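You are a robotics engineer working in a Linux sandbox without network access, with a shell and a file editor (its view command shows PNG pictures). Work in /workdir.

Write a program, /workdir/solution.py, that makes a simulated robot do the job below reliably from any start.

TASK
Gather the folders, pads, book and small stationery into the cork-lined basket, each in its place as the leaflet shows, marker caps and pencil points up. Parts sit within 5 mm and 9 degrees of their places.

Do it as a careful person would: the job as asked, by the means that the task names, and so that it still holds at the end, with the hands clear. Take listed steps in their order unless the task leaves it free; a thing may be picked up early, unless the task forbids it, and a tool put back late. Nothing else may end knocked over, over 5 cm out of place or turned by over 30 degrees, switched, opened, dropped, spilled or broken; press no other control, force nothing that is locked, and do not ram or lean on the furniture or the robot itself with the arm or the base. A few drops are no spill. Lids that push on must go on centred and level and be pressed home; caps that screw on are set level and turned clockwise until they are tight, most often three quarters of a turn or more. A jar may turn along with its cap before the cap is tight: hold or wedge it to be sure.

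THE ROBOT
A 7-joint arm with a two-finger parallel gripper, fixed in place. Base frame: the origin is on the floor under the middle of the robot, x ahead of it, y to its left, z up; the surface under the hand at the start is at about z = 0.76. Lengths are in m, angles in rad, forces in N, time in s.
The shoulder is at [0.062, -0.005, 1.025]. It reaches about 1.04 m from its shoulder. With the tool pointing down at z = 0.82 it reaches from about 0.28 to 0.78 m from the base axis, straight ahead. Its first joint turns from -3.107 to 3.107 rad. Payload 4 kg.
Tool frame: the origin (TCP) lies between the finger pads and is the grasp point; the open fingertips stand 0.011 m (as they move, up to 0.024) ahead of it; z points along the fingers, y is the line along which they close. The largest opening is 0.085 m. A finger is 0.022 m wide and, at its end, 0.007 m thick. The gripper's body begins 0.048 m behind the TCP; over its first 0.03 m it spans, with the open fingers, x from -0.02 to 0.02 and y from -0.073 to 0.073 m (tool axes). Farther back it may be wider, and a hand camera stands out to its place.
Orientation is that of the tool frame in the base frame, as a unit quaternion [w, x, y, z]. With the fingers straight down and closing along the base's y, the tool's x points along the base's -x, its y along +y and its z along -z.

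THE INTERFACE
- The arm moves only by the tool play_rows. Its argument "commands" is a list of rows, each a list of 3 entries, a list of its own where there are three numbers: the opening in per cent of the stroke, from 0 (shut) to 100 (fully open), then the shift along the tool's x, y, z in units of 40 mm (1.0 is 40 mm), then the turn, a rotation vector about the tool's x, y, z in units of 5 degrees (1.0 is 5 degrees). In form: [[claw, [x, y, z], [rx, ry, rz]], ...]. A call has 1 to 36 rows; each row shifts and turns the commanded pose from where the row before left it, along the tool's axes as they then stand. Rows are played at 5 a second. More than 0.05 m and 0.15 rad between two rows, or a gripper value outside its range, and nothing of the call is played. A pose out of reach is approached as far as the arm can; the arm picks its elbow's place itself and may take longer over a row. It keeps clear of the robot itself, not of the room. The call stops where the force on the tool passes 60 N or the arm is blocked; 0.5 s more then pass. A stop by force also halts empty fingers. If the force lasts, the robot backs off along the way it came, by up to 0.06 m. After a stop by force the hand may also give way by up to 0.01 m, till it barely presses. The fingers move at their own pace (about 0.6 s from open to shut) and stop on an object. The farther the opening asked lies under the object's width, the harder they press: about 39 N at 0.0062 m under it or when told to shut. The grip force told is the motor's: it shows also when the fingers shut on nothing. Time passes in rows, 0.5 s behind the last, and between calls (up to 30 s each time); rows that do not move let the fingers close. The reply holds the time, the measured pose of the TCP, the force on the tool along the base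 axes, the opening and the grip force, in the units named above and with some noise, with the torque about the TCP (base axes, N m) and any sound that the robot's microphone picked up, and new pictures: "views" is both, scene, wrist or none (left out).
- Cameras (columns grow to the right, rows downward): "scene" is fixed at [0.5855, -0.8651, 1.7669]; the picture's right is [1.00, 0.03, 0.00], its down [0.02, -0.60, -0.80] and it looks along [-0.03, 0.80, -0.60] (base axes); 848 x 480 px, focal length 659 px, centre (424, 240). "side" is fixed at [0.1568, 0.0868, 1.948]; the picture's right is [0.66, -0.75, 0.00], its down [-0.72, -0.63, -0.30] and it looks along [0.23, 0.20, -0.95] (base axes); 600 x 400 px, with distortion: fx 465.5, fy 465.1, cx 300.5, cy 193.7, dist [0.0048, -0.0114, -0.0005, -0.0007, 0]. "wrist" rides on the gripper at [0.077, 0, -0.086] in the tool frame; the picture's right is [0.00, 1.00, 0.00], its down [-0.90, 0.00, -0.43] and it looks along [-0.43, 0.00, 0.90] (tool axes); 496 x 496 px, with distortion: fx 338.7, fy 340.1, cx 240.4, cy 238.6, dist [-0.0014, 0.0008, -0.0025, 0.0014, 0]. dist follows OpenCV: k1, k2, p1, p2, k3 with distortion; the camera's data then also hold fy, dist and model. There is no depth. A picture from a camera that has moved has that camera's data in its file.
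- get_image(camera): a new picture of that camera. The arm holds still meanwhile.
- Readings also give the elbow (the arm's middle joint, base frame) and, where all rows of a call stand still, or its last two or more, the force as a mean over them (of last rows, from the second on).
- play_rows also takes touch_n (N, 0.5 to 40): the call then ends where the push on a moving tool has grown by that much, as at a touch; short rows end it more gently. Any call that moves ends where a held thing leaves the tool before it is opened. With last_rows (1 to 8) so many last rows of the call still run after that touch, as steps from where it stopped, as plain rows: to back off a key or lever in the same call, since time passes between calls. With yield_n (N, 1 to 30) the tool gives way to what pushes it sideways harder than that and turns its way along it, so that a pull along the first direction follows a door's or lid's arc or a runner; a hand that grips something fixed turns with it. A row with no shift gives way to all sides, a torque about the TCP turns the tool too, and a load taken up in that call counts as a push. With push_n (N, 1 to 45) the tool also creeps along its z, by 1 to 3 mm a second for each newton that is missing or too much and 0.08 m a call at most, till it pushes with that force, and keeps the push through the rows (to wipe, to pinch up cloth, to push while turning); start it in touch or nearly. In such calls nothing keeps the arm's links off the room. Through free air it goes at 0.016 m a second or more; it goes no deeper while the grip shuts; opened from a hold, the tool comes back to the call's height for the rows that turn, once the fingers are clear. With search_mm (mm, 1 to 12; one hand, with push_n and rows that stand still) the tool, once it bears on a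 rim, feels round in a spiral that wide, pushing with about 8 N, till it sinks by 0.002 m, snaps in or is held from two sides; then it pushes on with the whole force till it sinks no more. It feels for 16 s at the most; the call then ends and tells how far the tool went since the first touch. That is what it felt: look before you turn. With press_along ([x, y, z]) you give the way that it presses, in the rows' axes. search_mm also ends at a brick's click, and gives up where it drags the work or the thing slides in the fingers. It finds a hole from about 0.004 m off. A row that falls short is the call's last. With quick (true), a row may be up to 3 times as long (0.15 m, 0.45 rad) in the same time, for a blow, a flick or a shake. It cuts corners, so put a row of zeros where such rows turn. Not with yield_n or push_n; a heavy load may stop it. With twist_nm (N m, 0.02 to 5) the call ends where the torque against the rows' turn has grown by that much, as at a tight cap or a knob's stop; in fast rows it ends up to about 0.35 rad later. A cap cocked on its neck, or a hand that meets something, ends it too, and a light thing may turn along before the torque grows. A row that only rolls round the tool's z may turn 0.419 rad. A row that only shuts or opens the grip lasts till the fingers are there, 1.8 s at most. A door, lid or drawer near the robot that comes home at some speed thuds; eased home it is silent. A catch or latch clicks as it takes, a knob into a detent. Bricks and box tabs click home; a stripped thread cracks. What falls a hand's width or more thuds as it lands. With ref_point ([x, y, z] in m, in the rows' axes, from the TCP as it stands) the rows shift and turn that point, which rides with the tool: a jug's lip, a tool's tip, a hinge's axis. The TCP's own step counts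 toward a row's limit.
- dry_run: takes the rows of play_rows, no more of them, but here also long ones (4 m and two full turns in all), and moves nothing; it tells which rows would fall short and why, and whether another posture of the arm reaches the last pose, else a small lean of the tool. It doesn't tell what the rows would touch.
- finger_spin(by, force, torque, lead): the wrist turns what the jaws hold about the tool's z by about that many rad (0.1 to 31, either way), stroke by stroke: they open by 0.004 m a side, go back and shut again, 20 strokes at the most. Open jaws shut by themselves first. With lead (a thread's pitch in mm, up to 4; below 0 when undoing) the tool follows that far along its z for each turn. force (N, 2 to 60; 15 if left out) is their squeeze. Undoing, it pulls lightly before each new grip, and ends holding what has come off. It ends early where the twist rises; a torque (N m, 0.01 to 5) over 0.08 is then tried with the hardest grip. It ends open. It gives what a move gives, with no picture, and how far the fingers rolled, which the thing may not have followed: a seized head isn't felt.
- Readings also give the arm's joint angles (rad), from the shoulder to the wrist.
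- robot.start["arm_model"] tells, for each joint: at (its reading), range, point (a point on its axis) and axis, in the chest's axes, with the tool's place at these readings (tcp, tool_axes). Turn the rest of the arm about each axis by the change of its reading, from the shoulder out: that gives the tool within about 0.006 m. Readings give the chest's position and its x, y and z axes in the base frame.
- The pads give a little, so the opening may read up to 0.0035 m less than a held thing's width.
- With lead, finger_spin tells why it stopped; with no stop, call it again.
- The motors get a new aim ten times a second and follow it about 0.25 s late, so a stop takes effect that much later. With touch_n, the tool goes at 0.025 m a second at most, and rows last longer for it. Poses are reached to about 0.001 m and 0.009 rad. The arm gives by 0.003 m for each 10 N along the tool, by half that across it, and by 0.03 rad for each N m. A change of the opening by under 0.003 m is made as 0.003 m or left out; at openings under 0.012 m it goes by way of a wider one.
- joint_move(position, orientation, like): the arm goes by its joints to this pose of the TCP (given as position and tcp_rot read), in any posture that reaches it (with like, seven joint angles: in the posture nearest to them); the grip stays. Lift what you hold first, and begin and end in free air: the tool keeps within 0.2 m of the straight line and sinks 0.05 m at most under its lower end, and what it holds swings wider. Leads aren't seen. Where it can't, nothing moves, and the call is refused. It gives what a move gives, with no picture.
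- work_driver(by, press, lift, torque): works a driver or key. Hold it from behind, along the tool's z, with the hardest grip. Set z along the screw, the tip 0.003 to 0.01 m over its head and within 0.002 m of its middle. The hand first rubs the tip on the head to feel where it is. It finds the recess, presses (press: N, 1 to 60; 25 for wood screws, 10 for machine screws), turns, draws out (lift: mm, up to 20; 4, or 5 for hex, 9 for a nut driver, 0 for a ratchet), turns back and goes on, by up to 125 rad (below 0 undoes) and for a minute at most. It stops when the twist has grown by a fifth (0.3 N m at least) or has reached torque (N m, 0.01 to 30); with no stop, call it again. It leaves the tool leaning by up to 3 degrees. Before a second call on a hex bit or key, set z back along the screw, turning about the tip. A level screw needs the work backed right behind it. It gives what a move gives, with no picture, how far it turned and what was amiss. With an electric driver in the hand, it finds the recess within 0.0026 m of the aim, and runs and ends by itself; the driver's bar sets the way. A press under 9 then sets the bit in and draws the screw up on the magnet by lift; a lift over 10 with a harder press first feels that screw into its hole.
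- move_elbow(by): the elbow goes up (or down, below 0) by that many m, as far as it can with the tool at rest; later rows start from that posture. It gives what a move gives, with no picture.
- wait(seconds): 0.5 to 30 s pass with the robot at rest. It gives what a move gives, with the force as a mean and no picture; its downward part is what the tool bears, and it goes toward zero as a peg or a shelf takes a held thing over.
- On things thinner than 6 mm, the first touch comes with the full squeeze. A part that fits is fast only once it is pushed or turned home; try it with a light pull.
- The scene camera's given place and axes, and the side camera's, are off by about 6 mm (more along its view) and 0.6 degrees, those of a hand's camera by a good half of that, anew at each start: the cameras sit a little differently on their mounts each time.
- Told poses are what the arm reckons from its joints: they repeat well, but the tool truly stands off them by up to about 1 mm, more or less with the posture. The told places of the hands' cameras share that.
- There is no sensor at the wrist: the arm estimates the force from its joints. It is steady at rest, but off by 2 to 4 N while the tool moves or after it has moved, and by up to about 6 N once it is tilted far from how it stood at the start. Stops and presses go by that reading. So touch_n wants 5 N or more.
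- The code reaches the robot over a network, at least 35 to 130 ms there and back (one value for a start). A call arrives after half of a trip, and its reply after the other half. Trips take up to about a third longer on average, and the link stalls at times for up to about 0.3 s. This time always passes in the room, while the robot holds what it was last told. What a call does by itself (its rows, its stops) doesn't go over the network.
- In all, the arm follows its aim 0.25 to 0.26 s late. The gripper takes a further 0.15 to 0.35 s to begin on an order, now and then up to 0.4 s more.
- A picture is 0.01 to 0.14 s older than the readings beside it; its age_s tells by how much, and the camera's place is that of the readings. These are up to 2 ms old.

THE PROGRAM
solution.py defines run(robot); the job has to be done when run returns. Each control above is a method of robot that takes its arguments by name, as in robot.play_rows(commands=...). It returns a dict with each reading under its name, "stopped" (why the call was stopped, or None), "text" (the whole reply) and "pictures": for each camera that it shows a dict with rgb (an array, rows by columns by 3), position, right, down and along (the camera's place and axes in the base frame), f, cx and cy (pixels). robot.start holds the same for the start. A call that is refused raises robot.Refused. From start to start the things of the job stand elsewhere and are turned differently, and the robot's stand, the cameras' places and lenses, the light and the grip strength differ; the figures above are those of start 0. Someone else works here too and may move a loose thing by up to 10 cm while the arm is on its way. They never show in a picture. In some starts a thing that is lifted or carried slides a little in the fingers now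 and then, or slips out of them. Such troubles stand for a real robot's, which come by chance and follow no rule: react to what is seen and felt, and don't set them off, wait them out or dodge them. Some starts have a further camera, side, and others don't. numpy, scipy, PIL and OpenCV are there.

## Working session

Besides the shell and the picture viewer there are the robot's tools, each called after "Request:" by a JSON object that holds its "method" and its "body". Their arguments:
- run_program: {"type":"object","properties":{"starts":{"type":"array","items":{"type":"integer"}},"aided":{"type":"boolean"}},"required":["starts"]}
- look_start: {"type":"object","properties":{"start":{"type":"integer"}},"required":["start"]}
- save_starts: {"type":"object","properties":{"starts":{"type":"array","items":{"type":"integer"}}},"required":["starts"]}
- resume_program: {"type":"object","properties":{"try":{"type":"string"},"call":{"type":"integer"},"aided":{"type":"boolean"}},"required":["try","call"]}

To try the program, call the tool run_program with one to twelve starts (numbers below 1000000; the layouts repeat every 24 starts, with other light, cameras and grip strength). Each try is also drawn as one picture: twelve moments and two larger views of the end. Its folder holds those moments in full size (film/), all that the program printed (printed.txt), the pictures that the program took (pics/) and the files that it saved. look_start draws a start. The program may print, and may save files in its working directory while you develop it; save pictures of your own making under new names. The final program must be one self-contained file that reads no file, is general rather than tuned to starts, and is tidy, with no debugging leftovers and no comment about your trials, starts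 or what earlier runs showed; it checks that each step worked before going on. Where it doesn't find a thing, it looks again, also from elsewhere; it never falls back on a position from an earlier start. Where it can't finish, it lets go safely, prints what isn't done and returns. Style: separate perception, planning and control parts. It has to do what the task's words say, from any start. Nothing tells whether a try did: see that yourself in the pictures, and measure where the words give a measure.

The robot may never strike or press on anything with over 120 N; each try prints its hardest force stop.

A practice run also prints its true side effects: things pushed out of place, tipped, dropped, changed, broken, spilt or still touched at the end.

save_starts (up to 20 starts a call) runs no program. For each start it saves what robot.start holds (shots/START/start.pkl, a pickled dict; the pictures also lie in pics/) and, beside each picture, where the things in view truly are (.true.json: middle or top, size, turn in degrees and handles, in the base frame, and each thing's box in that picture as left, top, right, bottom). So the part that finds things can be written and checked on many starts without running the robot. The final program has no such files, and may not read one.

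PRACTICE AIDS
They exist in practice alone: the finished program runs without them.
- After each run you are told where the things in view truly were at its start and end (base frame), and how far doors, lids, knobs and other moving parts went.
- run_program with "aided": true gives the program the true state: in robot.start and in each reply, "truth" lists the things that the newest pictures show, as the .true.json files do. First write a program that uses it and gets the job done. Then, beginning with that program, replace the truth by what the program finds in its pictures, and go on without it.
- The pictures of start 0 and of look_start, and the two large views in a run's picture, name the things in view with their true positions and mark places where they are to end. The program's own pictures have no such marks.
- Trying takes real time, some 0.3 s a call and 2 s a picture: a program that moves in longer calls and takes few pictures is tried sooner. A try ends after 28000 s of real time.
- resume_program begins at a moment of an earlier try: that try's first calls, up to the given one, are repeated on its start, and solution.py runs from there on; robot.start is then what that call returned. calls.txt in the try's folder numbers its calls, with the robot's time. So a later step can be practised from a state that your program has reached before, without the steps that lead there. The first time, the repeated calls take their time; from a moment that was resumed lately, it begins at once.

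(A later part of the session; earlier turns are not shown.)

Request:
{"method": "run_program", "body": {"starts": [144,145,146,147,148,149,150,151,152,153], "aided": false}}

```text
start 144: the program ran to its end; ended at 1212 s after 510 calls; force stops 0; side effects: none; picture: runs/033_start144/film.png
truly, at the start (base frame, m): manila folder middle [0.132, 0.612, 0.878], turned 41.0 degrees; payroll folder middle [0.105, 0.644, 0.878], turned 41.0 degrees; steno pad middle [0.222, 0.63, 0.872], turned 41.0 degrees; steno pad middle [0.129, 0.493, 0.872], turned 41.0 degrees; spiral notebook middle [0.25, 0.598, 0.862], turned 41.0 degrees; spiral notebook middle [0.101, 0.525, 0.862], turned 41.0 degrees; paperback book middle [0.262, 0.553, 0.852], turned 41.0 degrees; battery pack middle [0.148, 0.455, 0.82], turned 41.0 degrees; pencil middle [0.667, 0.14, 0.779], turned -44.0 degrees; pencil middle [0.725, 0.085, 0.779], turned -44.0 degrees; flip chart marker middle [0.696, 0.112, 0.783], turned -44.0 degrees; flip chart marker middle [0.754, 0.056, 0.783], turned -44.0 degrees; flip chart marker middle [0.639, 0.168, 0.783], turned -44.0 degrees; stapler middle [0.348, 0.142, 0.774], turned -173.0 degrees; stapler middle [0.164, 0.324, 0.774], turned 23.0 degrees; wall charger middle [0.431, 0.102, 0.79], turned 33.0 degrees
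truly, at the end (base frame, m): manila folder middle [0.519, 0.406, 0.88], turned -45.0 degrees; payroll folder middle [0.501, 0.386, 0.88], turned -45.0 degrees; steno pad middle [0.425, 0.427, 0.875], turned -45.0 degrees; steno pad middle [0.539, 0.312, 0.875], turned -45.0 degrees; spiral notebook middle [0.408, 0.404, 0.865], turned -45.0 degrees; spiral notebook middle [0.519, 0.296, 0.865], turned -45.0 degrees; paperback book middle [0.372, 0.397, 0.86], turned -45.0 degrees; battery pack middle [0.45, 0.319, 0.843], turned -46.0 degrees; pencil middle [0.51, 0.258, 0.86], turned -18.0 degrees; pencil middle [0.538, 0.23, 0.86], turned -29.0 degrees; flip chart marker middle [0.462, 0.252, 0.846], turned -81.0 degrees; flip chart marker middle [0.487, 0.227, 0.846], turned -1.0 degrees; flip chart marker middle [0.514, 0.2, 0.846], turned 15.0 degrees; stapler middle [0.332, 0.371, 0.821], turned -45.0 degrees; stapler middle [0.402, 0.303, 0.821], turned -45.0 degrees; wall charger middle [0.283, 0.361, 0.83], turned -45.0 degrees

start 145: the program ran to its end; ended at 1279 s after 555 calls; force stops 0; side effects: none; picture: runs/033_start145/film.png
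truly, at the start (base frame, m): manila folder middle [0.528, 0.376, 0.878], turned -23.0 degrees; payroll folder middle [0.545, 0.415, 0.878], turned -23.0 degrees; steno pad middle [0.584, 0.303, 0.872], turned -23.0 degrees; steno pad middle [0.421, 0.326, 0.872], turned -23.0 degrees; spiral notebook middle [0.568, 0.264, 0.862], turned -23.0 degrees; spiral notebook middle [0.437, 0.365, 0.862], turned -23.0 degrees; paperback book middle [0.533, 0.234, 0.852], turned -23.0 degrees; battery pack middle [0.395, 0.292, 0.82], turned -23.0 degrees; pencil middle [0.491, -0.322, 0.779], turned -76.0 degrees; pencil middle [0.511, -0.4, 0.779], turned -76.0 degrees; flip chart marker middle [0.501, -0.362, 0.783], turned -76.0 degrees; flip chart marker middle [0.521, -0.439, 0.783], turned -76.0 degrees; flip chart marker middle [0.481, -0.284, 0.783], turned -76.0 degrees; stapler middle [0.302, -0.144, 0.774], turned -148.0 degrees; stapler middle [0.328, 0.042, 0.774], turned -102.0 degrees; wall charger middle [0.285, -0.283, 0.79], turned 24.0 degrees
truly, at the end (base frame, m): manila folder middle [0.604, -0.029, 0.88], turned -90.0 degrees; payroll folder middle [0.578, -0.031, 0.88], turned -90.0 degrees; steno pad middle [0.554, 0.047, 0.875], turned -90.0 degrees; steno pad middle [0.551, -0.113, 0.875], turned -90.0 degrees; spiral notebook middle [0.526, 0.048, 0.865], turned -90.0 degrees; spiral notebook middle [0.526, -0.108, 0.865], turned -90.0 degrees; paperback book middle [0.493, 0.067, 0.86], turned -90.0 degrees; battery pack middle [0.492, -0.043, 0.843], turned -89.0 degrees; pencil middle [0.492, -0.127, 0.86], turned -27.0 degrees; pencil middle [0.491, -0.167, 0.86], turned -14.0 degrees; flip chart marker middle [0.454, -0.096, 0.846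], turned -15.0 degrees; flip chart marker middle [0.454, -0.133, 0.846], turned -15.0 degrees; flip chart marker middle [0.452, -0.171, 0.846], turned -109.0 degrees; stapler middle [0.447, 0.08, 0.821], turned -90.0 degrees; stapler middle [0.449, -0.02, 0.821], turned -90.0 degrees; wall charger middle [0.405, 0.104, 0.83], turned 90.0 degrees

start 146: the program ran to its end; ended at 1921 s after 850 calls; force stops 0; side effects: none; picture: runs/033_start146/film.png
truly, at the start (base frame, m): manila folder middle [0.164, 0.581, 0.878], turned 53.0 degrees; payroll folder middle [0.13, 0.607, 0.878], turned 53.0 degrees; steno pad middle [0.249, 0.617, 0.872], turned 53.0 degrees; steno pad middle [0.185, 0.464, 0.872], turned 53.0 degrees; spiral notebook middle [0.282, 0.591, 0.862], turned 53.0 degrees; spiral notebook middle [0.152, 0.49, 0.862], turned 53.0 degrees; paperback book middle [0.303, 0.55, 0.852], turned 53.0 degrees; battery pack middle [0.212, 0.431, 0.82], turned 53.0 degrees; pencil middle [0.672, 0.127, 0.779], turned -46.0 degrees; pencil middle [0.728, 0.07, 0.779], turned -46.0 degrees; flip chart marker middle [0.7, 0.098, 0.783], turned -46.0 degrees; flip chart marker middle [0.756, 0.041, 0.783], turned -46.0 degrees; flip chart marker middle [0.644, 0.155, 0.783], turned -46.0 degrees; stapler middle [0.396, 0.098, 0.774], turned 158.0 degrees; stapler middle [0.249, 0.249, 0.774], turned -106.0 degrees; wall charger middle [0.79, -0.027, 0.79], turned -13.0 degrees
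truly, at the end (base frame, m): manila folder middle [0.519, 0.405, 0.88], turned -45.0 degrees; payroll folder middle [0.501, 0.388, 0.88], turned -45.0 degrees; steno pad middle [0.425, 0.427, 0.875], turned -45.0 degrees; steno pad middle [0.539, 0.312, 0.875], turned -45.0 degrees; spiral notebook middle [0.407, 0.407, 0.865], turned -45.0 degrees; spiral notebook middle [0.521, 0.292, 0.865], turned -45.0 degrees; paperback book middle [0.373, 0.395, 0.86], turned -45.0 degrees; battery pack middle [0.449, 0.319, 0.843], turned -45.0 degrees; pencil middle [0.509, 0.256, 0.86], turned 12.0 degrees; pencil middle [0.538, 0.229, 0.86], turned -14.0 degrees; flip chart marker middle [0.461, 0.252, 0.846], turned -119.0 degrees; flip chart marker middle [0.488, 0.226, 0.846], turned -1.0 degrees; flip chart marker middle [0.513, 0.199, 0.846], turned 34.0 degrees; stapler middle [0.399, 0.115, 0.771], turned 164.0 degrees; stapler middle [0.402, 0.303, 0.821], turned -45.0 degrees; wall charger middle [0.283, 0.36, 0.83], turned -45.0 degrees
Not done: the red stapler (there is no way to take it).

start 147: the program ran to its end; ended at 1417 s after 588 calls; force stops 0; side effects: none; picture: runs/033_start147/film.png
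truly, at the start (base frame, m): manila folder middle [0.269, 0.634, 0.878], turned 53.0 degrees; payroll folder middle [0.235, 0.659, 0.878], turned 53.0 degrees; steno pad middle [0.353, 0.671, 0.872], turned 53.0 degrees; steno pad middle [0.291, 0.517, 0.872], turned 53.0 degrees; spiral notebook middle [0.387, 0.645, 0.862], turned 53.0 degrees; spiral notebook middle [0.258, 0.542, 0.862], turned 53.0 degrees; paperback book middle [0.408, 0.605, 0.852], turned 53.0 degrees; battery pack middle [0.319, 0.484, 0.82], turned 53.0 degrees; pencil middle [0.7, 0.095, 0.779], turned -42.0 degrees; pencil middle [0.76, 0.042, 0.779], turned -42.0 degrees; flip chart marker middle [0.731, 0.068, 0.783], turned -42.0 degrees; flip chart marker middle [0.79, 0.014, 0.783], turned -42.0 degrees; flip chart marker middle [0.671, 0.121, 0.783], turned -42.0 degrees; stapler middle [0.442, 0.061, 0.774], turned 65.0 degrees; stapler middle [0.341, 0.205, 0.774], turned -32.0 degrees; wall charger middle [0.698, -0.163, 0.79], turned 3.0 degrees
truly, at the end (base frame, m): manila folder middle [0.555, 0.37, 0.88], turned -45.0 degrees; payroll folder middle [0.537, 0.353, 0.88], turned -45.0 degrees; steno pad middle [0.463, 0.391, 0.875], turned -45.0 degrees; steno pad middle [0.576, 0.277, 0.875], turned -45.0 degrees; spiral notebook middle [0.443, 0.372, 0.865], turned -45.0 degrees; spiral notebook middle [0.554, 0.259, 0.865], turned -45.0 degrees; paperback book middle [0.406, 0.36, 0.86], turned -45.0 degrees; battery pack middle [0.485, 0.285, 0.843], turned -46.0 degrees; pencil middle [0.544, 0.223, 0.86], turned -16.0 degrees; pencil middle [0.574, 0.195, 0.86], turned -8.0 degrees; flip chart marker middle [0.496, 0.217, 0.846], turned 41.0 degrees; flip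 chart marker middle [0.523, 0.192, 0.846], turned -17.0 degrees; flip chart marker middle [0.548, 0.165, 0.846], turned 16.0 degrees; stapler middle [0.366, 0.338, 0.821], turned -45.0 degrees; stapler middle [0.438, 0.268, 0.821], turned -45.0 degrees; wall charger middle [0.317, 0.325, 0.83], turned 135.0 degrees

start 148: the program ran to its end; ended at 1970 s after 736 calls; force stops 0; side effects: none; picture: runs/033_start148/film.png
truly, at the start (base frame, m): manila folder middle [0.51, 0.337, 0.878], turned -2.0 degrees; payroll folder middle [0.512, 0.379, 0.878], turned -2.0 degrees; steno pad middle [0.588, 0.288, 0.872], turned -2.0 degrees; steno pad middle [0.426, 0.253, 0.872], turned -2.0 degrees; spiral notebook middle [0.586, 0.246, 0.862], turned -2.0 degrees; spiral notebook middle [0.428, 0.295, 0.862], turned -2.0 degrees; paperback book middle [0.564, 0.205, 0.852], turned -2.0 degrees; battery pack middle [0.415, 0.212, 0.82], turned -2.0 degrees; pencil middle [0.514, -0.317, 0.779], turned -89.0 degrees; pencil middle [0.515, -0.397, 0.779], turned -89.0 degrees; flip chart marker middle [0.515, -0.358, 0.783], turned -89.0 degrees; flip chart marker middle [0.516, -0.438, 0.783], turned -89.0 degrees; flip chart marker middle [0.513, -0.278, 0.783], turned -89.0 degrees; stapler middle [0.306, -0.163, 0.774], turned -103.0 degrees; stapler middle [0.319, 0.089, 0.774], turned 43.0 degrees; wall charger middle [0.373, -0.273, 0.79], turned -58.0 degrees
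truly, at the end (base frame, m): manila folder middle [0.603, -0.029, 0.88], turned -90.0 degrees; payroll folder middle [0.577, -0.03, 0.88], turned -90.0 degrees; steno pad middle [0.552, 0.053, 0.875], turned -90.0 degrees; steno pad middle [0.551, -0.109, 0.875], turned -90.0 degrees; spiral notebook middle [0.525, 0.052, 0.865], turned -90.0 degrees; spiral notebook middle [0.525, -0.112, 0.865], turned -90.0 degrees; paperback book middle [0.494, 0.068, 0.86], turned -90.0 degrees; battery pack middle [0.493, -0.041, 0.843], turned -88.0 degrees; pencil middle [0.495, -0.127, 0.861], turned -39.0 degrees; pencil middle [0.492, -0.168, 0.86], turned -32.0 degrees; flip chart marker middle [0.454, -0.097, 0.846], turned -17.0 degrees; flip chart marker middle [0.455, -0.134, 0.846], turned -15.0 degrees; flip chart marker middle [0.514, -0.214, 0.768], turned 90.0 degrees; stapler middle [0.451, 0.08, 0.821], turned -90.0 degrees; stapler middle [0.449, -0.02, 0.821], turned -90.0 degrees; wall charger middle [0.406, 0.104, 0.83], turned -90.0 degrees
Not done: the blue marker (there is no way to take it).

start 149: the program ran to its end; ended at 1499 s after 614 calls; force stops 0; side effects: none; picture: runs/033_start149/film.png
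truly, at the start (base frame, m): manila folder middle [0.511, 0.256, 0.878], turned -1.0 degrees; payroll folder middle [0.511, 0.298, 0.878], turned -1.0 degrees; steno pad middle [0.59, 0.209, 0.872], turned -1.0 degrees; steno pad middle [0.429, 0.169, 0.872], turned -1.0 degrees; spiral notebook middle [0.589, 0.167, 0.862], turned -1.0 degrees; spiral notebook middle [0.43, 0.211, 0.862], turned -1.0 degrees; paperback book middle [0.568, 0.125, 0.852], turned -1.0 degrees; battery pack middle [0.418, 0.128, 0.82], turned -1.0 degrees; pencil middle [0.535, -0.445, 0.779], turned -90.0 degrees; pencil middle [0.534, -0.525, 0.779], turned -90.0 degrees; flip chart marker middle [0.535, -0.486, 0.783], turned -90.0 degrees; flip chart marker middle [0.534, -0.566, 0.783], turned -90.0 degrees; flip chart marker middle [0.535, -0.406, 0.783], turned -90.0 degrees; stapler middle [0.308, -0.229, 0.774], turned -177.0 degrees; stapler middle [0.292, 0.071, 0.774], turned 80.0 degrees; wall charger middle [0.29, -0.505, 0.79], turned -43.0 degrees
truly, at the end (base frame, m): manila folder middle [0.602, -0.13, 0.88], turned -90.0 degrees; payroll folder middle [0.578, -0.131, 0.88], turned -90.0 degrees; steno pad middle [0.553, -0.05, 0.875], turned -90.0 degrees; steno pad middle [0.553, -0.211, 0.875], turned -90.0 degrees; spiral notebook middle [0.525, -0.048, 0.865], turned -90.0 degrees; spiral notebook middle [0.524, -0.21, 0.865], turned -90.0 degrees; paperback book middle [0.493, -0.031, 0.86], turned -90.0 degrees; battery pack middle [0.493, -0.142, 0.843], turned -90.0 degrees; pencil middle [0.492, -0.228, 0.86], turned -75.0 degrees; pencil middle [0.492, -0.268, 0.86], turned -43.0 degrees; flip chart marker middle [0.454, -0.198, 0.846], turned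 -22.0 degrees; flip chart marker middle [0.455, -0.235, 0.846], turned -36.0 degrees; flip chart marker middle [0.454, -0.272, 0.846], turned -30.0 degrees; stapler middle [0.447, -0.021, 0.821], turned -90.0 degrees; stapler middle [0.449, -0.122, 0.821], turned -90.0 degrees; wall charger middle [0.405, 0.005, 0.83], turned 90.0 degrees

start 150: the program ran to its end; ended at 1184 s after 492 calls; force stops 0; side effects: none; picture: runs/033_start150/film.png
truly, at the start (base frame, m): manila folder middle [0.215, 0.572, 0.878], turned 34.0 degrees; payroll folder middle [0.191, 0.607, 0.878], turned 34.0 degrees; steno pad middle [0.307, 0.579, 0.872], turned 34.0 degrees; steno pad middle [0.198, 0.454, 0.872], turned 34.0 degrees; spiral notebook middle [0.33, 0.544, 0.862], turned 34.0 degrees; spiral notebook middle [0.175, 0.489, 0.862], turned 34.0 degrees; paperback book middle [0.337, 0.499, 0.852], turned 34.0 degrees; battery pack middle [0.213, 0.414, 0.82], turned 34.0 degrees; pencil middle [0.667, 0.103, 0.779], turned -48.0 degrees; pencil middle [0.721, 0.044, 0.779], turned -48.0 degrees; flip chart marker middle [0.694, 0.073, 0.783], turned -48.0 degrees; flip chart marker middle [0.748, 0.014, 0.783], turned -48.0 degrees; flip chart marker middle [0.64, 0.132, 0.783], turned -48.0 degrees; stapler middle [0.467, 0.054, 0.774], turned -16.0 degrees; stapler middle [0.278, 0.233, 0.774], turned -132.0 degrees; wall charger middle [0.629, -0.111, 0.79], turned -74.0 degrees
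truly, at the end (base frame, m): manila folder middle [0.555, 0.369, 0.88], turned -45.0 degrees; payroll folder middle [0.537, 0.352, 0.88], turned -45.0 degrees; steno pad middle [0.463, 0.39, 0.875], turned -44.0 degrees; steno pad middle [0.574, 0.277, 0.875], turned -45.0 degrees; spiral notebook middle [0.442, 0.371, 0.865], turned -45.0 degrees; spiral notebook middle [0.555, 0.258, 0.865], turned -45.0 degrees; paperback book middle [0.408, 0.362, 0.86], turned -45.0 degrees; battery pack middle [0.484, 0.284, 0.843], turned -46.0 degrees; pencil middle [0.544, 0.222, 0.86], turned 15.0 degrees; pencil middle [0.573, 0.195, 0.86], turned -1.0 degrees; flip chart marker middle [0.497, 0.216, 0.846], turned 34.0 degrees; flip chart marker middle [0.523, 0.192, 0.846], turned 55.0 degrees; flip chart marker middle [0.549, 0.166, 0.846], turned -15.0 degrees; stapler middle [0.366, 0.338, 0.821], turned -45.0 degrees; stapler middle [0.437, 0.268, 0.821], turned -44.0 degrees; wall charger middle [0.319, 0.324, 0.83], turned 135.0 degrees

start 151: the program ran to its end; ended at 1293 s after 534 calls; force stops 0; side effects: none; picture: runs/033_start151/film.png
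truly, at the start (base frame, m): manila folder middle [0.539, 0.407, 0.878], turned -14.0 degrees; payroll folder middle [0.549, 0.447, 0.878], turned -14.0 degrees; steno pad middle [0.606, 0.343, 0.872], turned -14.0 degrees; steno pad middle [0.44, 0.341, 0.872], turned -14.0 degrees; spiral notebook middle [0.596, 0.302, 0.862], turned -14.0 degrees; spiral notebook middle [0.45, 0.382, 0.862], turned -14.0 degrees; paperback book middle [0.566, 0.267, 0.852], turned -14.0 degrees; battery pack middle [0.421, 0.303, 0.82], turned -14.0 degrees; pencil middle [0.522, -0.272, 0.779], turned -90.0 degrees; pencil middle [0.522, -0.352, 0.779], turned -90.0 degrees; flip chart marker middle [0.522, -0.313, 0.783], turned -90.0 degrees; flip chart marker middle [0.522, -0.393, 0.783], turned -90.0 degrees; flip chart marker middle [0.522, -0.233, 0.783], turned -90.0 degrees; stapler middle [0.313, -0.112, 0.774], turned 122.0 degrees; stapler middle [0.313, 0.156, 0.774], turned -177.0 degrees; wall charger middle [0.386, -0.314, 0.79], turned 130.0 degrees
truly, at the end (base frame, m): manila folder middle [0.604, 0.018, 0.88], turned -90.0 degrees; payroll folder middle [0.579, 0.021, 0.88], turned -90.0 degrees; steno pad middle [0.551, 0.097, 0.875], turned -90.0 degrees; steno pad middle [0.551, -0.062, 0.875], turned -90.0 degrees; spiral notebook middle [0.526, 0.101, 0.865], turned -90.0 degrees; spiral notebook middle [0.525, -0.058, 0.865], turned -90.0 degrees; paperback book middle [0.493, 0.115, 0.86], turned -90.0 degrees; battery pack middle [0.494, 0.009, 0.843], turned -90.0 degrees; pencil middle [0.494, -0.074, 0.861], turned -30.0 degrees; pencil middle [0.492, -0.117, 0.86], turned -33.0 degrees; flip chart marker middle [0.454, -0.047, 0.846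], turned -18.0 degrees; flip chart marker middle [0.454, -0.085, 0.846], turned -3.0 degrees; flip chart marker middle [0.454, -0.121, 0.846], turned 0.0 degrees; stapler middle [0.447, 0.13, 0.821], turned -90.0 degrees; stapler middle [0.449, 0.029, 0.821], turned -90.0 degrees; wall charger middle [0.406, 0.154, 0.83], turned 90.0 degrees

start 152: the program ran to its end; ended at 1310 s after 549 calls; force stops 0; side effects: none; picture: runs/033_start152/film.png
truly, at the start (base frame, m): manila folder middle [0.21, 0.66, 0.878], turned 42.0 degrees; payroll folder middle [0.182, 0.691, 0.878], turned 42.0 degrees; steno pad middle [0.3, 0.68, 0.872], turned 42.0 degrees; steno pad middle [0.21, 0.541, 0.872], turned 42.0 degrees; spiral notebook middle [0.328, 0.649, 0.862], turned 42.0 degrees; spiral notebook middle [0.182, 0.572, 0.862], turned 42.0 degrees; paperback book middle [0.342, 0.605, 0.852], turned 42.0 degrees; battery pack middle [0.231, 0.503, 0.82], turned 42.0 degrees; pencil middle [0.672, 0.14, 0.779], turned -55.0 degrees; pencil middle [0.719, 0.075, 0.779], turned -55.0 degrees; flip chart marker middle [0.696, 0.106, 0.783], turned -55.0 degrees; flip chart marker middle [0.742, 0.041, 0.783], turned -55.0 degrees; flip chart marker middle [0.65, 0.172, 0.783], turned -55.0 degrees; stapler middle [0.445, 0.15, 0.774], turned 116.0 degrees; stapler middle [0.234, 0.34, 0.774], turned -92.0 degrees; wall charger middle [0.61, -0.045, 0.79], turned 151.0 degrees
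truly, at the end (base frame, m): manila folder middle [0.555, 0.44, 0.88], turned -45.0 degrees; payroll folder middle [0.535, 0.423, 0.88], turned -45.0 degrees; steno pad middle [0.462, 0.462, 0.875], turned -45.0 degrees; steno pad middle [0.575, 0.348, 0.875], turned -45.0 degrees; spiral notebook middle [0.443, 0.44, 0.865], turned -45.0 degrees; spiral notebook middle [0.556, 0.327, 0.865], turned -45.0 degrees; paperback book middle [0.407, 0.432, 0.86], turned -45.0 degrees; battery pack middle [0.484, 0.355, 0.843], turned -46.0 degrees; pencil middle [0.546, 0.293, 0.86], turned -16.0 degrees; pencil middle [0.573, 0.265, 0.86], turned -15.0 degrees; flip chart marker middle [0.495, 0.287, 0.846], turned -87.0 degrees; flip chart marker middle [0.523, 0.261, 0.846], turned -2.0 degrees; flip chart marker middle [0.549, 0.235, 0.846], turned 14.0 degrees; stapler middle [0.366, 0.408, 0.821], turned -45.0 degrees; stapler middle [0.437, 0.339, 0.821], turned -45.0 degrees; wall charger middle [0.318, 0.397, 0.83], turned 134.0 degrees

start 153: the program ran to its end; ended at 1397 s after 570 calls; force stops 0; side effects: none; picture: runs/033_start153/film.png
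truly, at the start (base frame, m): manila folder middle [0.169, 0.637, 0.878], turned 44.0 degrees; payroll folder middle [0.14, 0.667, 0.878], turned 44.0 degrees; steno pad middle [0.259, 0.659, 0.872], turned 44.0 degrees; steno pad middle [0.172, 0.518, 0.872], turned 44.0 degrees; spiral notebook middle [0.288, 0.629, 0.862], turned 44.0 degrees; spiral notebook middle [0.143, 0.549, 0.862], turned 44.0 degrees; paperback book middle [0.302, 0.585, 0.852], turned 44.0 degrees; battery pack middle [0.194, 0.481, 0.82], turned 44.0 degrees; pencil middle [0.669, 0.215, 0.779], turned -45.0 degrees; pencil middle [0.725, 0.159, 0.779], turned -45.0 degrees; flip chart marker middle [0.698, 0.186, 0.783], turned -45.0 degrees; flip chart marker middle [0.754, 0.13, 0.783], turned -45.0 degrees; flip chart marker middle [0.641, 0.243, 0.783], turned -45.0 degrees; stapler middle [0.543, 0.146, 0.774], turned 143.0 degrees; stapler middle [0.278, 0.322, 0.774], turned -67.0 degrees; wall charger middle [0.828, 0.093, 0.79], turned -179.0 degrees
truly, at the end (base frame, m): manila folder middle [0.519, 0.474, 0.88], turned -45.0 degrees; payroll folder middle [0.503, 0.458, 0.88], turned -45.0 degrees; steno pad middle [0.426, 0.497, 0.875], turned -45.0 degrees; steno pad middle [0.54, 0.384, 0.875], turned -45.0 degrees; spiral notebook middle [0.406, 0.476, 0.865], turned -45.0 degrees; spiral notebook middle [0.519, 0.365, 0.865], turned -45.0 degrees; paperback book middle [0.373, 0.467, 0.86], turned -45.0 degrees; battery pack middle [0.45, 0.391, 0.843], turned -46.0 degrees; pencil middle [0.506, 0.331, 0.861], turned 15.0 degrees; pencil middle [0.537, 0.3, 0.86], turned 15.0 degrees; flip chart marker middle [0.462, 0.324, 0.846], turned -73.0 degrees;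 flip chart marker middle [0.487, 0.297, 0.846], turned 48.0 degrees; flip chart marker middle [0.513, 0.271, 0.846], turned 30.0 degrees; stapler middle [0.332, 0.442, 0.821], turned -45.0 degrees; stapler middle [0.403, 0.374, 0.821], turned -45.0 degrees; wall charger middle [0.284, 0.43, 0.83], turned 135.0 degrees
```

View /workdir/runs/033_start146/film.png

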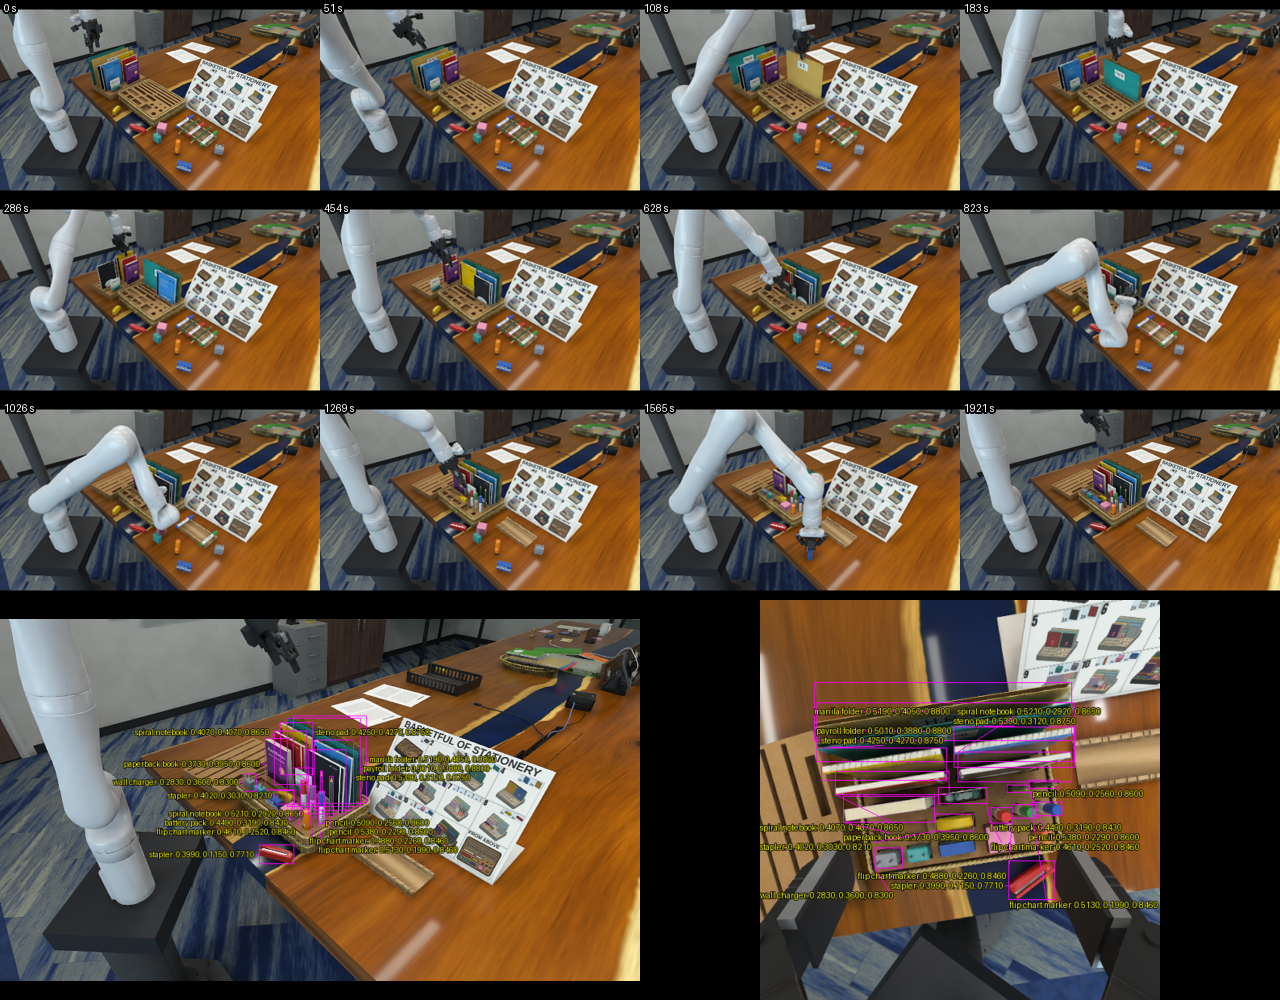

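View /workdir/runs/033_start148/film.png

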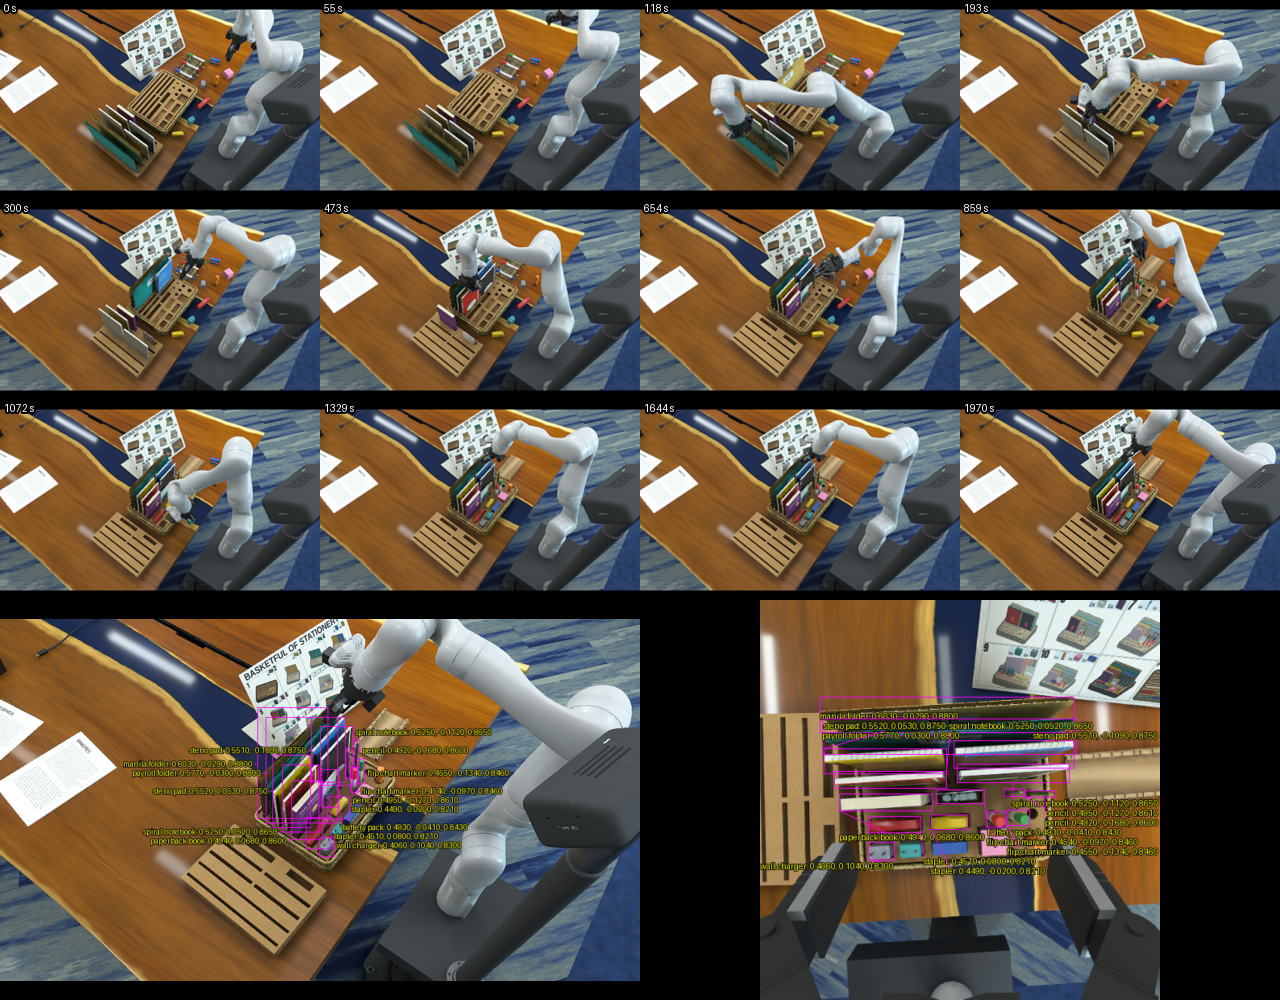

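```bash
cd /workdir; sed -n 1,70p dev/src/e_planning.py; sed -n 147,250p dev/src/e_planning.py; sed -n 274,360p dev/src/e_planning.py
```

```text
# ======================================================================================
# Planning
# ======================================================================================

ROOM = [
    Box.spanning((-1, 2), (-2, 2), (0, TABLE), "table"),
    Box.spanning((-0.02, 0.14), (-0.08, 0.08), (0, 1.12), "robot"),
    *MAST,
]
UNSEEN = Box.spanning((-1, 2), (-2, 2), (0, TABLE + 0.27), "unseen")  # as high as the tallest thing of the job
STAND_OFF = 0.075  # from where a part is looked at before it is grasped
HOVER = 0.012  # of a part's foot over the cork
RETREAT = 0.055
NARROW = 0.0125  # the least opening to which the fingers go directly
BERTH = 0.018  # kept round the hand and its load while the arm swings
COSTLY = 14  # a plan that costs more is worth a detour


@dataclass
class Grasp:
    tool: np.ndarray  # in the part's frame
    width: float
    cost: float
    short: float = 0.0  # how far the hand stops before it, to feel for the surface under the part

    @property
    def wide(self):
        return min(self.width + 0.014, FULL_OPENING)

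    @property
    def ajar(self):
        return max(self.width + 0.005, NARROW)


@dataclass
class Take:
    tool: np.ndarray  # in the part's frame, before the fingers close
    lift: float
    cost: float


@dataclass
class Spot:
    frame: np.ndarray  # the part's pose when it is let go, in the basket's frame
    rise: float  # how far above that it is held before it is lowered
    cost: float
    final: bool = True
    bow: float = 0.0  # how far the hand leans forward above a far spot, to keep the wrist within reach

    def raised(self, height):
        return shifted(self.frame, Z * height) @ turn(X * self.bow * height / self.rise)

    def withdrawn(self, grasp, length):
        """The tool's pose as it backs away from the part."""
        tool = self.frame @ grasp.tool @ pose(-Z * length)
        return pose(tool[:3, 3], rot(X * self.bow * length / RETREAT) @ tool[:3, :3])


@dataclass
class Plan:
    grasp: Grasp
    take: Take
    spot: Spot

    @property
    def cost(self):
        return self.grasp.cost + self.take.cost + self.spot.cost


@dataclass
            take = hold @ contact @ turn(X * slant) @ inverse(contact)
            yield Righting(take, grasp.wide + 0.04 * abs(np.tan(slant)), slide, cost)


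def pack_grasps(part):
    """By the blister's sides, in front of the card; or else across blister and card."""
    for side, tilt in itertools.product((-1, 1), range(15, 61, 5)):
        tip = Y * (0.005 - 0.011 * np.cos(tilt * DEG)) + Z * (part.depth + 0.003 + 0.011 * np.sin(tilt * DEG))
        yield make_grasp(tip, tipped(Y, tilt), side * Y, part.bodies[1].size[0], abs(tilt - 30) / 15 + (side > 0))
    for end, side, tilt in itertools.product((-1, 1), (-1, 1), range(5, 66, 10)):
        tip, cost = X * end * 0.012 * min(1, tilt / 45) + Z * 0.042, 3 + abs(tilt - 45) / 25 + (side < 0)
        yield make_grasp(tip, tipped(-end * X, tilt), -side * end * X, part.size[1], cost)


def pen_grasps(part):
    """Across, with the camera over the end that goes up; on a bare surface with the fingertips alone, either way."""
    for tilt, (along, cost), bite in itertools.product(range(0, 36, 5), ((0.02, 0), (0.059, 2)), (7.5, 4.5)):
        approach = tipped(-Z, tilt, X)
        tip = part.middle + Z * along + approach * bite * MM
        yield make_grasp(tip, approach, Z, part.size[1], cost + abs(tilt - 25) / 10 + (7.5 - bite) * 1.5)
    for end, tilt, along in itertools.product((1, -1), (0, 10, -10, 20, -20), (0.02, 0, -0.02, 0.04, 0.059, -0.059)):
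        bite = min(part.size[1] / 2, 4.5 * MM) - 0.011 * abs(np.sin(tilt * DEG))
        tip, cost = part.middle + Z * end * along + X * bite, 7 + abs(tilt) / 10 + abs(along - 0.02) * 20
        yield replace(make_grasp(tip, tipped(-end * Z, tilt, X), end * Z, part.size[1], cost), short=4 * MM)


def small_grasps(part):
    """From above, across the thickness or along the width; at a slant for a part that has fallen over."""
    width, thickness, height = part.size
    ways = [(X, thickness, 0)] + ([(Y, width, 4)] if thickness < width < FULL_OPENING - 0.012 else [])
    for (axis, span, cost), side in itertools.product(ways, (1, -1) if part.turns == 1 else (1,)):
        for tilt, bite in itertools.product(range(-30, 31, 10), (0.025, 0.02, 0.016, 0.013)):
            if bite >= 0.02 or not cost:
                yield top_grasp(part, side * axis, tilt, bite, span, cost + abs(tilt) / 15 + (0.025 - bite) * 200)
        for tilt, bite in itertools.product((-69, -57, -45, 45, 57, 69), (2 * MM, -2 * MM)):
            approach = tipped(side * axis, tilt)
            tip = Z * (height - 0.014) + approach * bite
            yield make_grasp(tip, approach, side * axis, span, cost + 7 - bite * 500)


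def grasps(part):
    """The ways to hold a part that keep it clear of the palm."""
    found = {"flat": flat_grasps, "pack": pack_grasps, "pen": pen_grasps, "small": small_grasps}[part.kind](part)
    bodies = Boxes(part.bodies)
    return [grasp for grasp in found if Boxes(hand_boxes(grasp.width)[12:]).gap_to(bodies, grasp.tool) > 3 * MM]


def spins(part):
    """The turns about its z that leave a part looking the same."""
    return [turn(Z * angle) for angle in np.linspace(0, 2 * np.pi, part.turns or 24, endpoint=False)]


def takes(part, frame, grasp, lift):
    """The ways to get a grasp on a part that rests at a pose.

    The hand may lean sideways a little on a loose part: the part then turns to lie flat between the pads.
    """
    if not part.turns and frame[2, 2] < 0.9:
        down, rolls = frame[:3, :3].T @ -Z, np.array([0, 10, -10, 20, -20]) * DEG
        tool = turn(Z * np.arctan2(down[1], down[0])) @ grasp.tool @ pose(-Z * grasp.short)
        return [Take(turn(Z * roll) @ tool, lift, abs(roll) * 6) for roll in rolls]
    contact = pose(Z * (fingertip(grasp.width) - 5 * MM))
    rolls = np.array([0, 7, -7, 14, -14] if part.kind == "small" and part.turns else [0]) * DEG
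    return [Take(spin @ grasp.tool @ contact @ turn(X * roll) @ inverse(contact), lift, abs(roll) * 20)
            for roll in rolls for spin in spins(part)]


def squared(frame):
    """The pose of a part in the rack once it is set upright in its slot; drawn out aslant, it may bind."""
    return upright(*carry(frame, Z * 0.015), yaw_of(frame)) @ pose(-Z * 0.015)


def seatings(part):
    """The spots in its pocket at which a part may be let go: seated, a little short, or leaning forward."""
    found = []
    for short in np.array([0, 2, 4, 6, 9, 12, 15, 18]) * MM:
        if part.depth - short >= (0.005 if part.kind == "small" else 0.02):
            found.append((short * 200, pose(Z * short)))
            if part.kind == "flat":
                found.append((short * 200 + 0.4, pose(Z * short, rot(X * 0.5 * DEG))))
    if part.turns == 1 and part.kind != "flat":
        for lean, sunk in itertools.product(np.arange(4, 25, 2) * DEG, np.array([16, 13, 10, 8, 6.5, 5, 4]) * MM):
            fits = part.size[1] * np.cos(lean) + sunk * np.tan(lean) < part.mouth[3] - 2 * MM
            if fits and part.depth / 3 < sunk < part.depth:
                foot = Y * sunk * np.tan(lean) / 2 + Z * (part.depth - sunk + part.size[1] / 2 * np.sin(lean))
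                found.append((lean / DEG / 6 + (part.depth - sunk) * 300, pose(foot, rot(X * lean))))
    spots = [Spot(part.seat @ end @ spin, HOVER + part.depth - end[2, 3], cost)
             for cost, end in found for spin in spins(part)]
    if part.kind == "flat":
        spots += [replace(spot, cost=spot.cost + bow / 2, bow=bow * DEG) for spot in spots[:6] for bow in (2.5, 5)]
    return spots


class Planner:
    """Chooses grasps and ways that keep the arm, the hand and its load clear of everything known."""

    LIFTS = {"rack": 0.045, "pen rest": 0.03, None: 0.03}

    def __init__(self, kinematics, scene):
        self.kinematics, self.scene = kinematics, scene

    def obstacles(self, without=()):
        return Boxes(ROOM + self.scene.boxes(without) + ([UNSEEN] if self.scene.ground is None else []))

    def best_take(self, part, frame, grasp, lift, obstacles):
        hand = Boxes(hand_boxes(grasp.wide))

        def cost(take):
            tool = frame @ take.tool
            backs = [tool @ pose(-Z * back) for back in (0, 0.02, 0.045, STAND_OFF)]
            return self.station_cost(backs + [shifted(tool, Z * lift / 2), shifted(tool, Z * lift)], hand, obstacles)

        return cheapest(takes(part, frame, grasp, lift), cost)

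    def best_spot(self, grasp, spots, obstacles):
        hand = Boxes(hand_boxes(grasp.ajar))

        def cost(spot):
            tools = [spot.withdrawn(grasp, back) for back in (0, 0.02, RETREAT)]
            tools += [spot.raised(spot.rise / k) @ grasp.tool for k in (2, 1)]
            return self.station_cost(self.scene.at["basket"] @ np.array(tools), hand, obstacles)

        return cheapest(spots, cost)

    def plans(self, part, frame, candidates, spots):
        """Ways to take a part from a pose to one of the spots, the best first."""
        obstacles, found = self.obstacles(without=[part]), []
        lift = self.LIFTS["rack" if part.kind == "flat" else self.scene.holder(part)]
        for grasp in by_cost(candidates):
            found = by_cost(found)
            while found and found[0].cost <= grasp.cost:
                yield found.pop(0)
            take = self.best_take(part, frame, grasp, lift, obstacles)
            spot = take and self.best_spot(grasp, spots, obstacles)
            if spot:
                found.append(Plan(grasp, take, spot))
        yield from by_cost(found)

    def detours(self, part):
        """Ways to put a part down where it can be taken better than where it is, at the cost of both legs."""
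        if part.kind == "flat" or self.scene.holder(part) == "pen rest":
            return
        obstacles, frame = self.obstacles(without=[part]), self.scene.at[part]
        lift = self.LIFTS[self.scene.holder(part)]
        firsts = [grasp for grasp in by_cost(grasps(part)) if self.best_take(part, frame, grasp, lift, obstacles)]
        seated = [(grasp, self.best_spot(grasp, seatings(part), obstacles)) for grasp in grasps(part)]
        lasts = by_cost(replace(grasp, cost=grasp.cost + spot.cost) for grasp, spot in seated if spot)[:6]
        for parking in self.parkings(part) if firsts else []:
            there = self.scene.at["basket"] @ parking.frame
            onward = ((grasp, self.best_take(part, there, grasp, self.LIFTS[None], obstacles)) for grasp in lasts)
            cost = next((grasp.cost + take.cost for grasp, take in onward if take and take.cost < 2), None)
            if cost is not None:
                yield from itertools.islice(self.plans(part, frame, firsts[:12], [replace(parking, cost=cost)]), 1)

    def parkings(self, part):
        """Spots where a part can be put down: its own place in its holder, or clear ones on the table."""
        scene, to_basket = self.scene, inverse(self.scene.at["basket"])
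        if part.kind in ("flat", "pen"):
            home = to_basket @ scene.at[part.holder] @ part.home
            return [Spot(home @ spin, self.LIFTS[part.holder], 0, final=False) for spin in spins(part)]
        ticks = np.arange(-0.6, 0.6, 0.02)
        points = np.array([(x, y, TABLE) for x in ticks for y in ticks]) + scene.at["basket"][:3, 3] * [1, 1, 0]
        points = points[scene.ground.find_simplex(points[:, :2]) >= 0]
        gaps = Boxes(ROOM[1:] + scene.boxes(without=[part])).distances(points).min(1) - part.size[0] / 2
        chosen = []
        for k in np.argsort(-gaps):
            if gaps[k] > 0.008 and all(np.linalg.norm(points[k] - other) > 0.035 for other in chosen):
                chosen.append(points[k])
        return [Spot(to_basket @ upright(*point, yaw), HOVER, rank / 10, final=False)
                for rank, point in enumerate(chosen[:15]) for yaw in np.arange(0, 360, 30) * DEG]

    def choose(self, part, tool, joints, opening):
        """The best plan for a part that has free ways from where the arm is; None if there is none."""
        frame = self.scene.at[part]

        def first_open(plans):
            for plan in itertools.islice(plans, 40):
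                grasping = frame @ plan.take.tool
                lifted, hold = shifted(grasping, Z * plan.take.lift), inverse(plan.grasp.tool)
                there = self.routes(tool, joints, grasping @ pose(-Z * STAND_OFF), (opening, plan.grasp.wide))
                onward = self.routes(lifted, None, self.hover(plan.spot, hold), (plan.grasp.width,) * 2, part, hold)
                if any(there) and any(onward):
                    return plan
            return None

        direct = first_open(self.plans(part, frame, grasps(part), seatings(part)))
        if direct and direct.cost < COSTLY:
            return direct
        detour = first_open(self.detours(part))
        return detour if detour and (not direct or detour.cost < direct.cost) else direct
```

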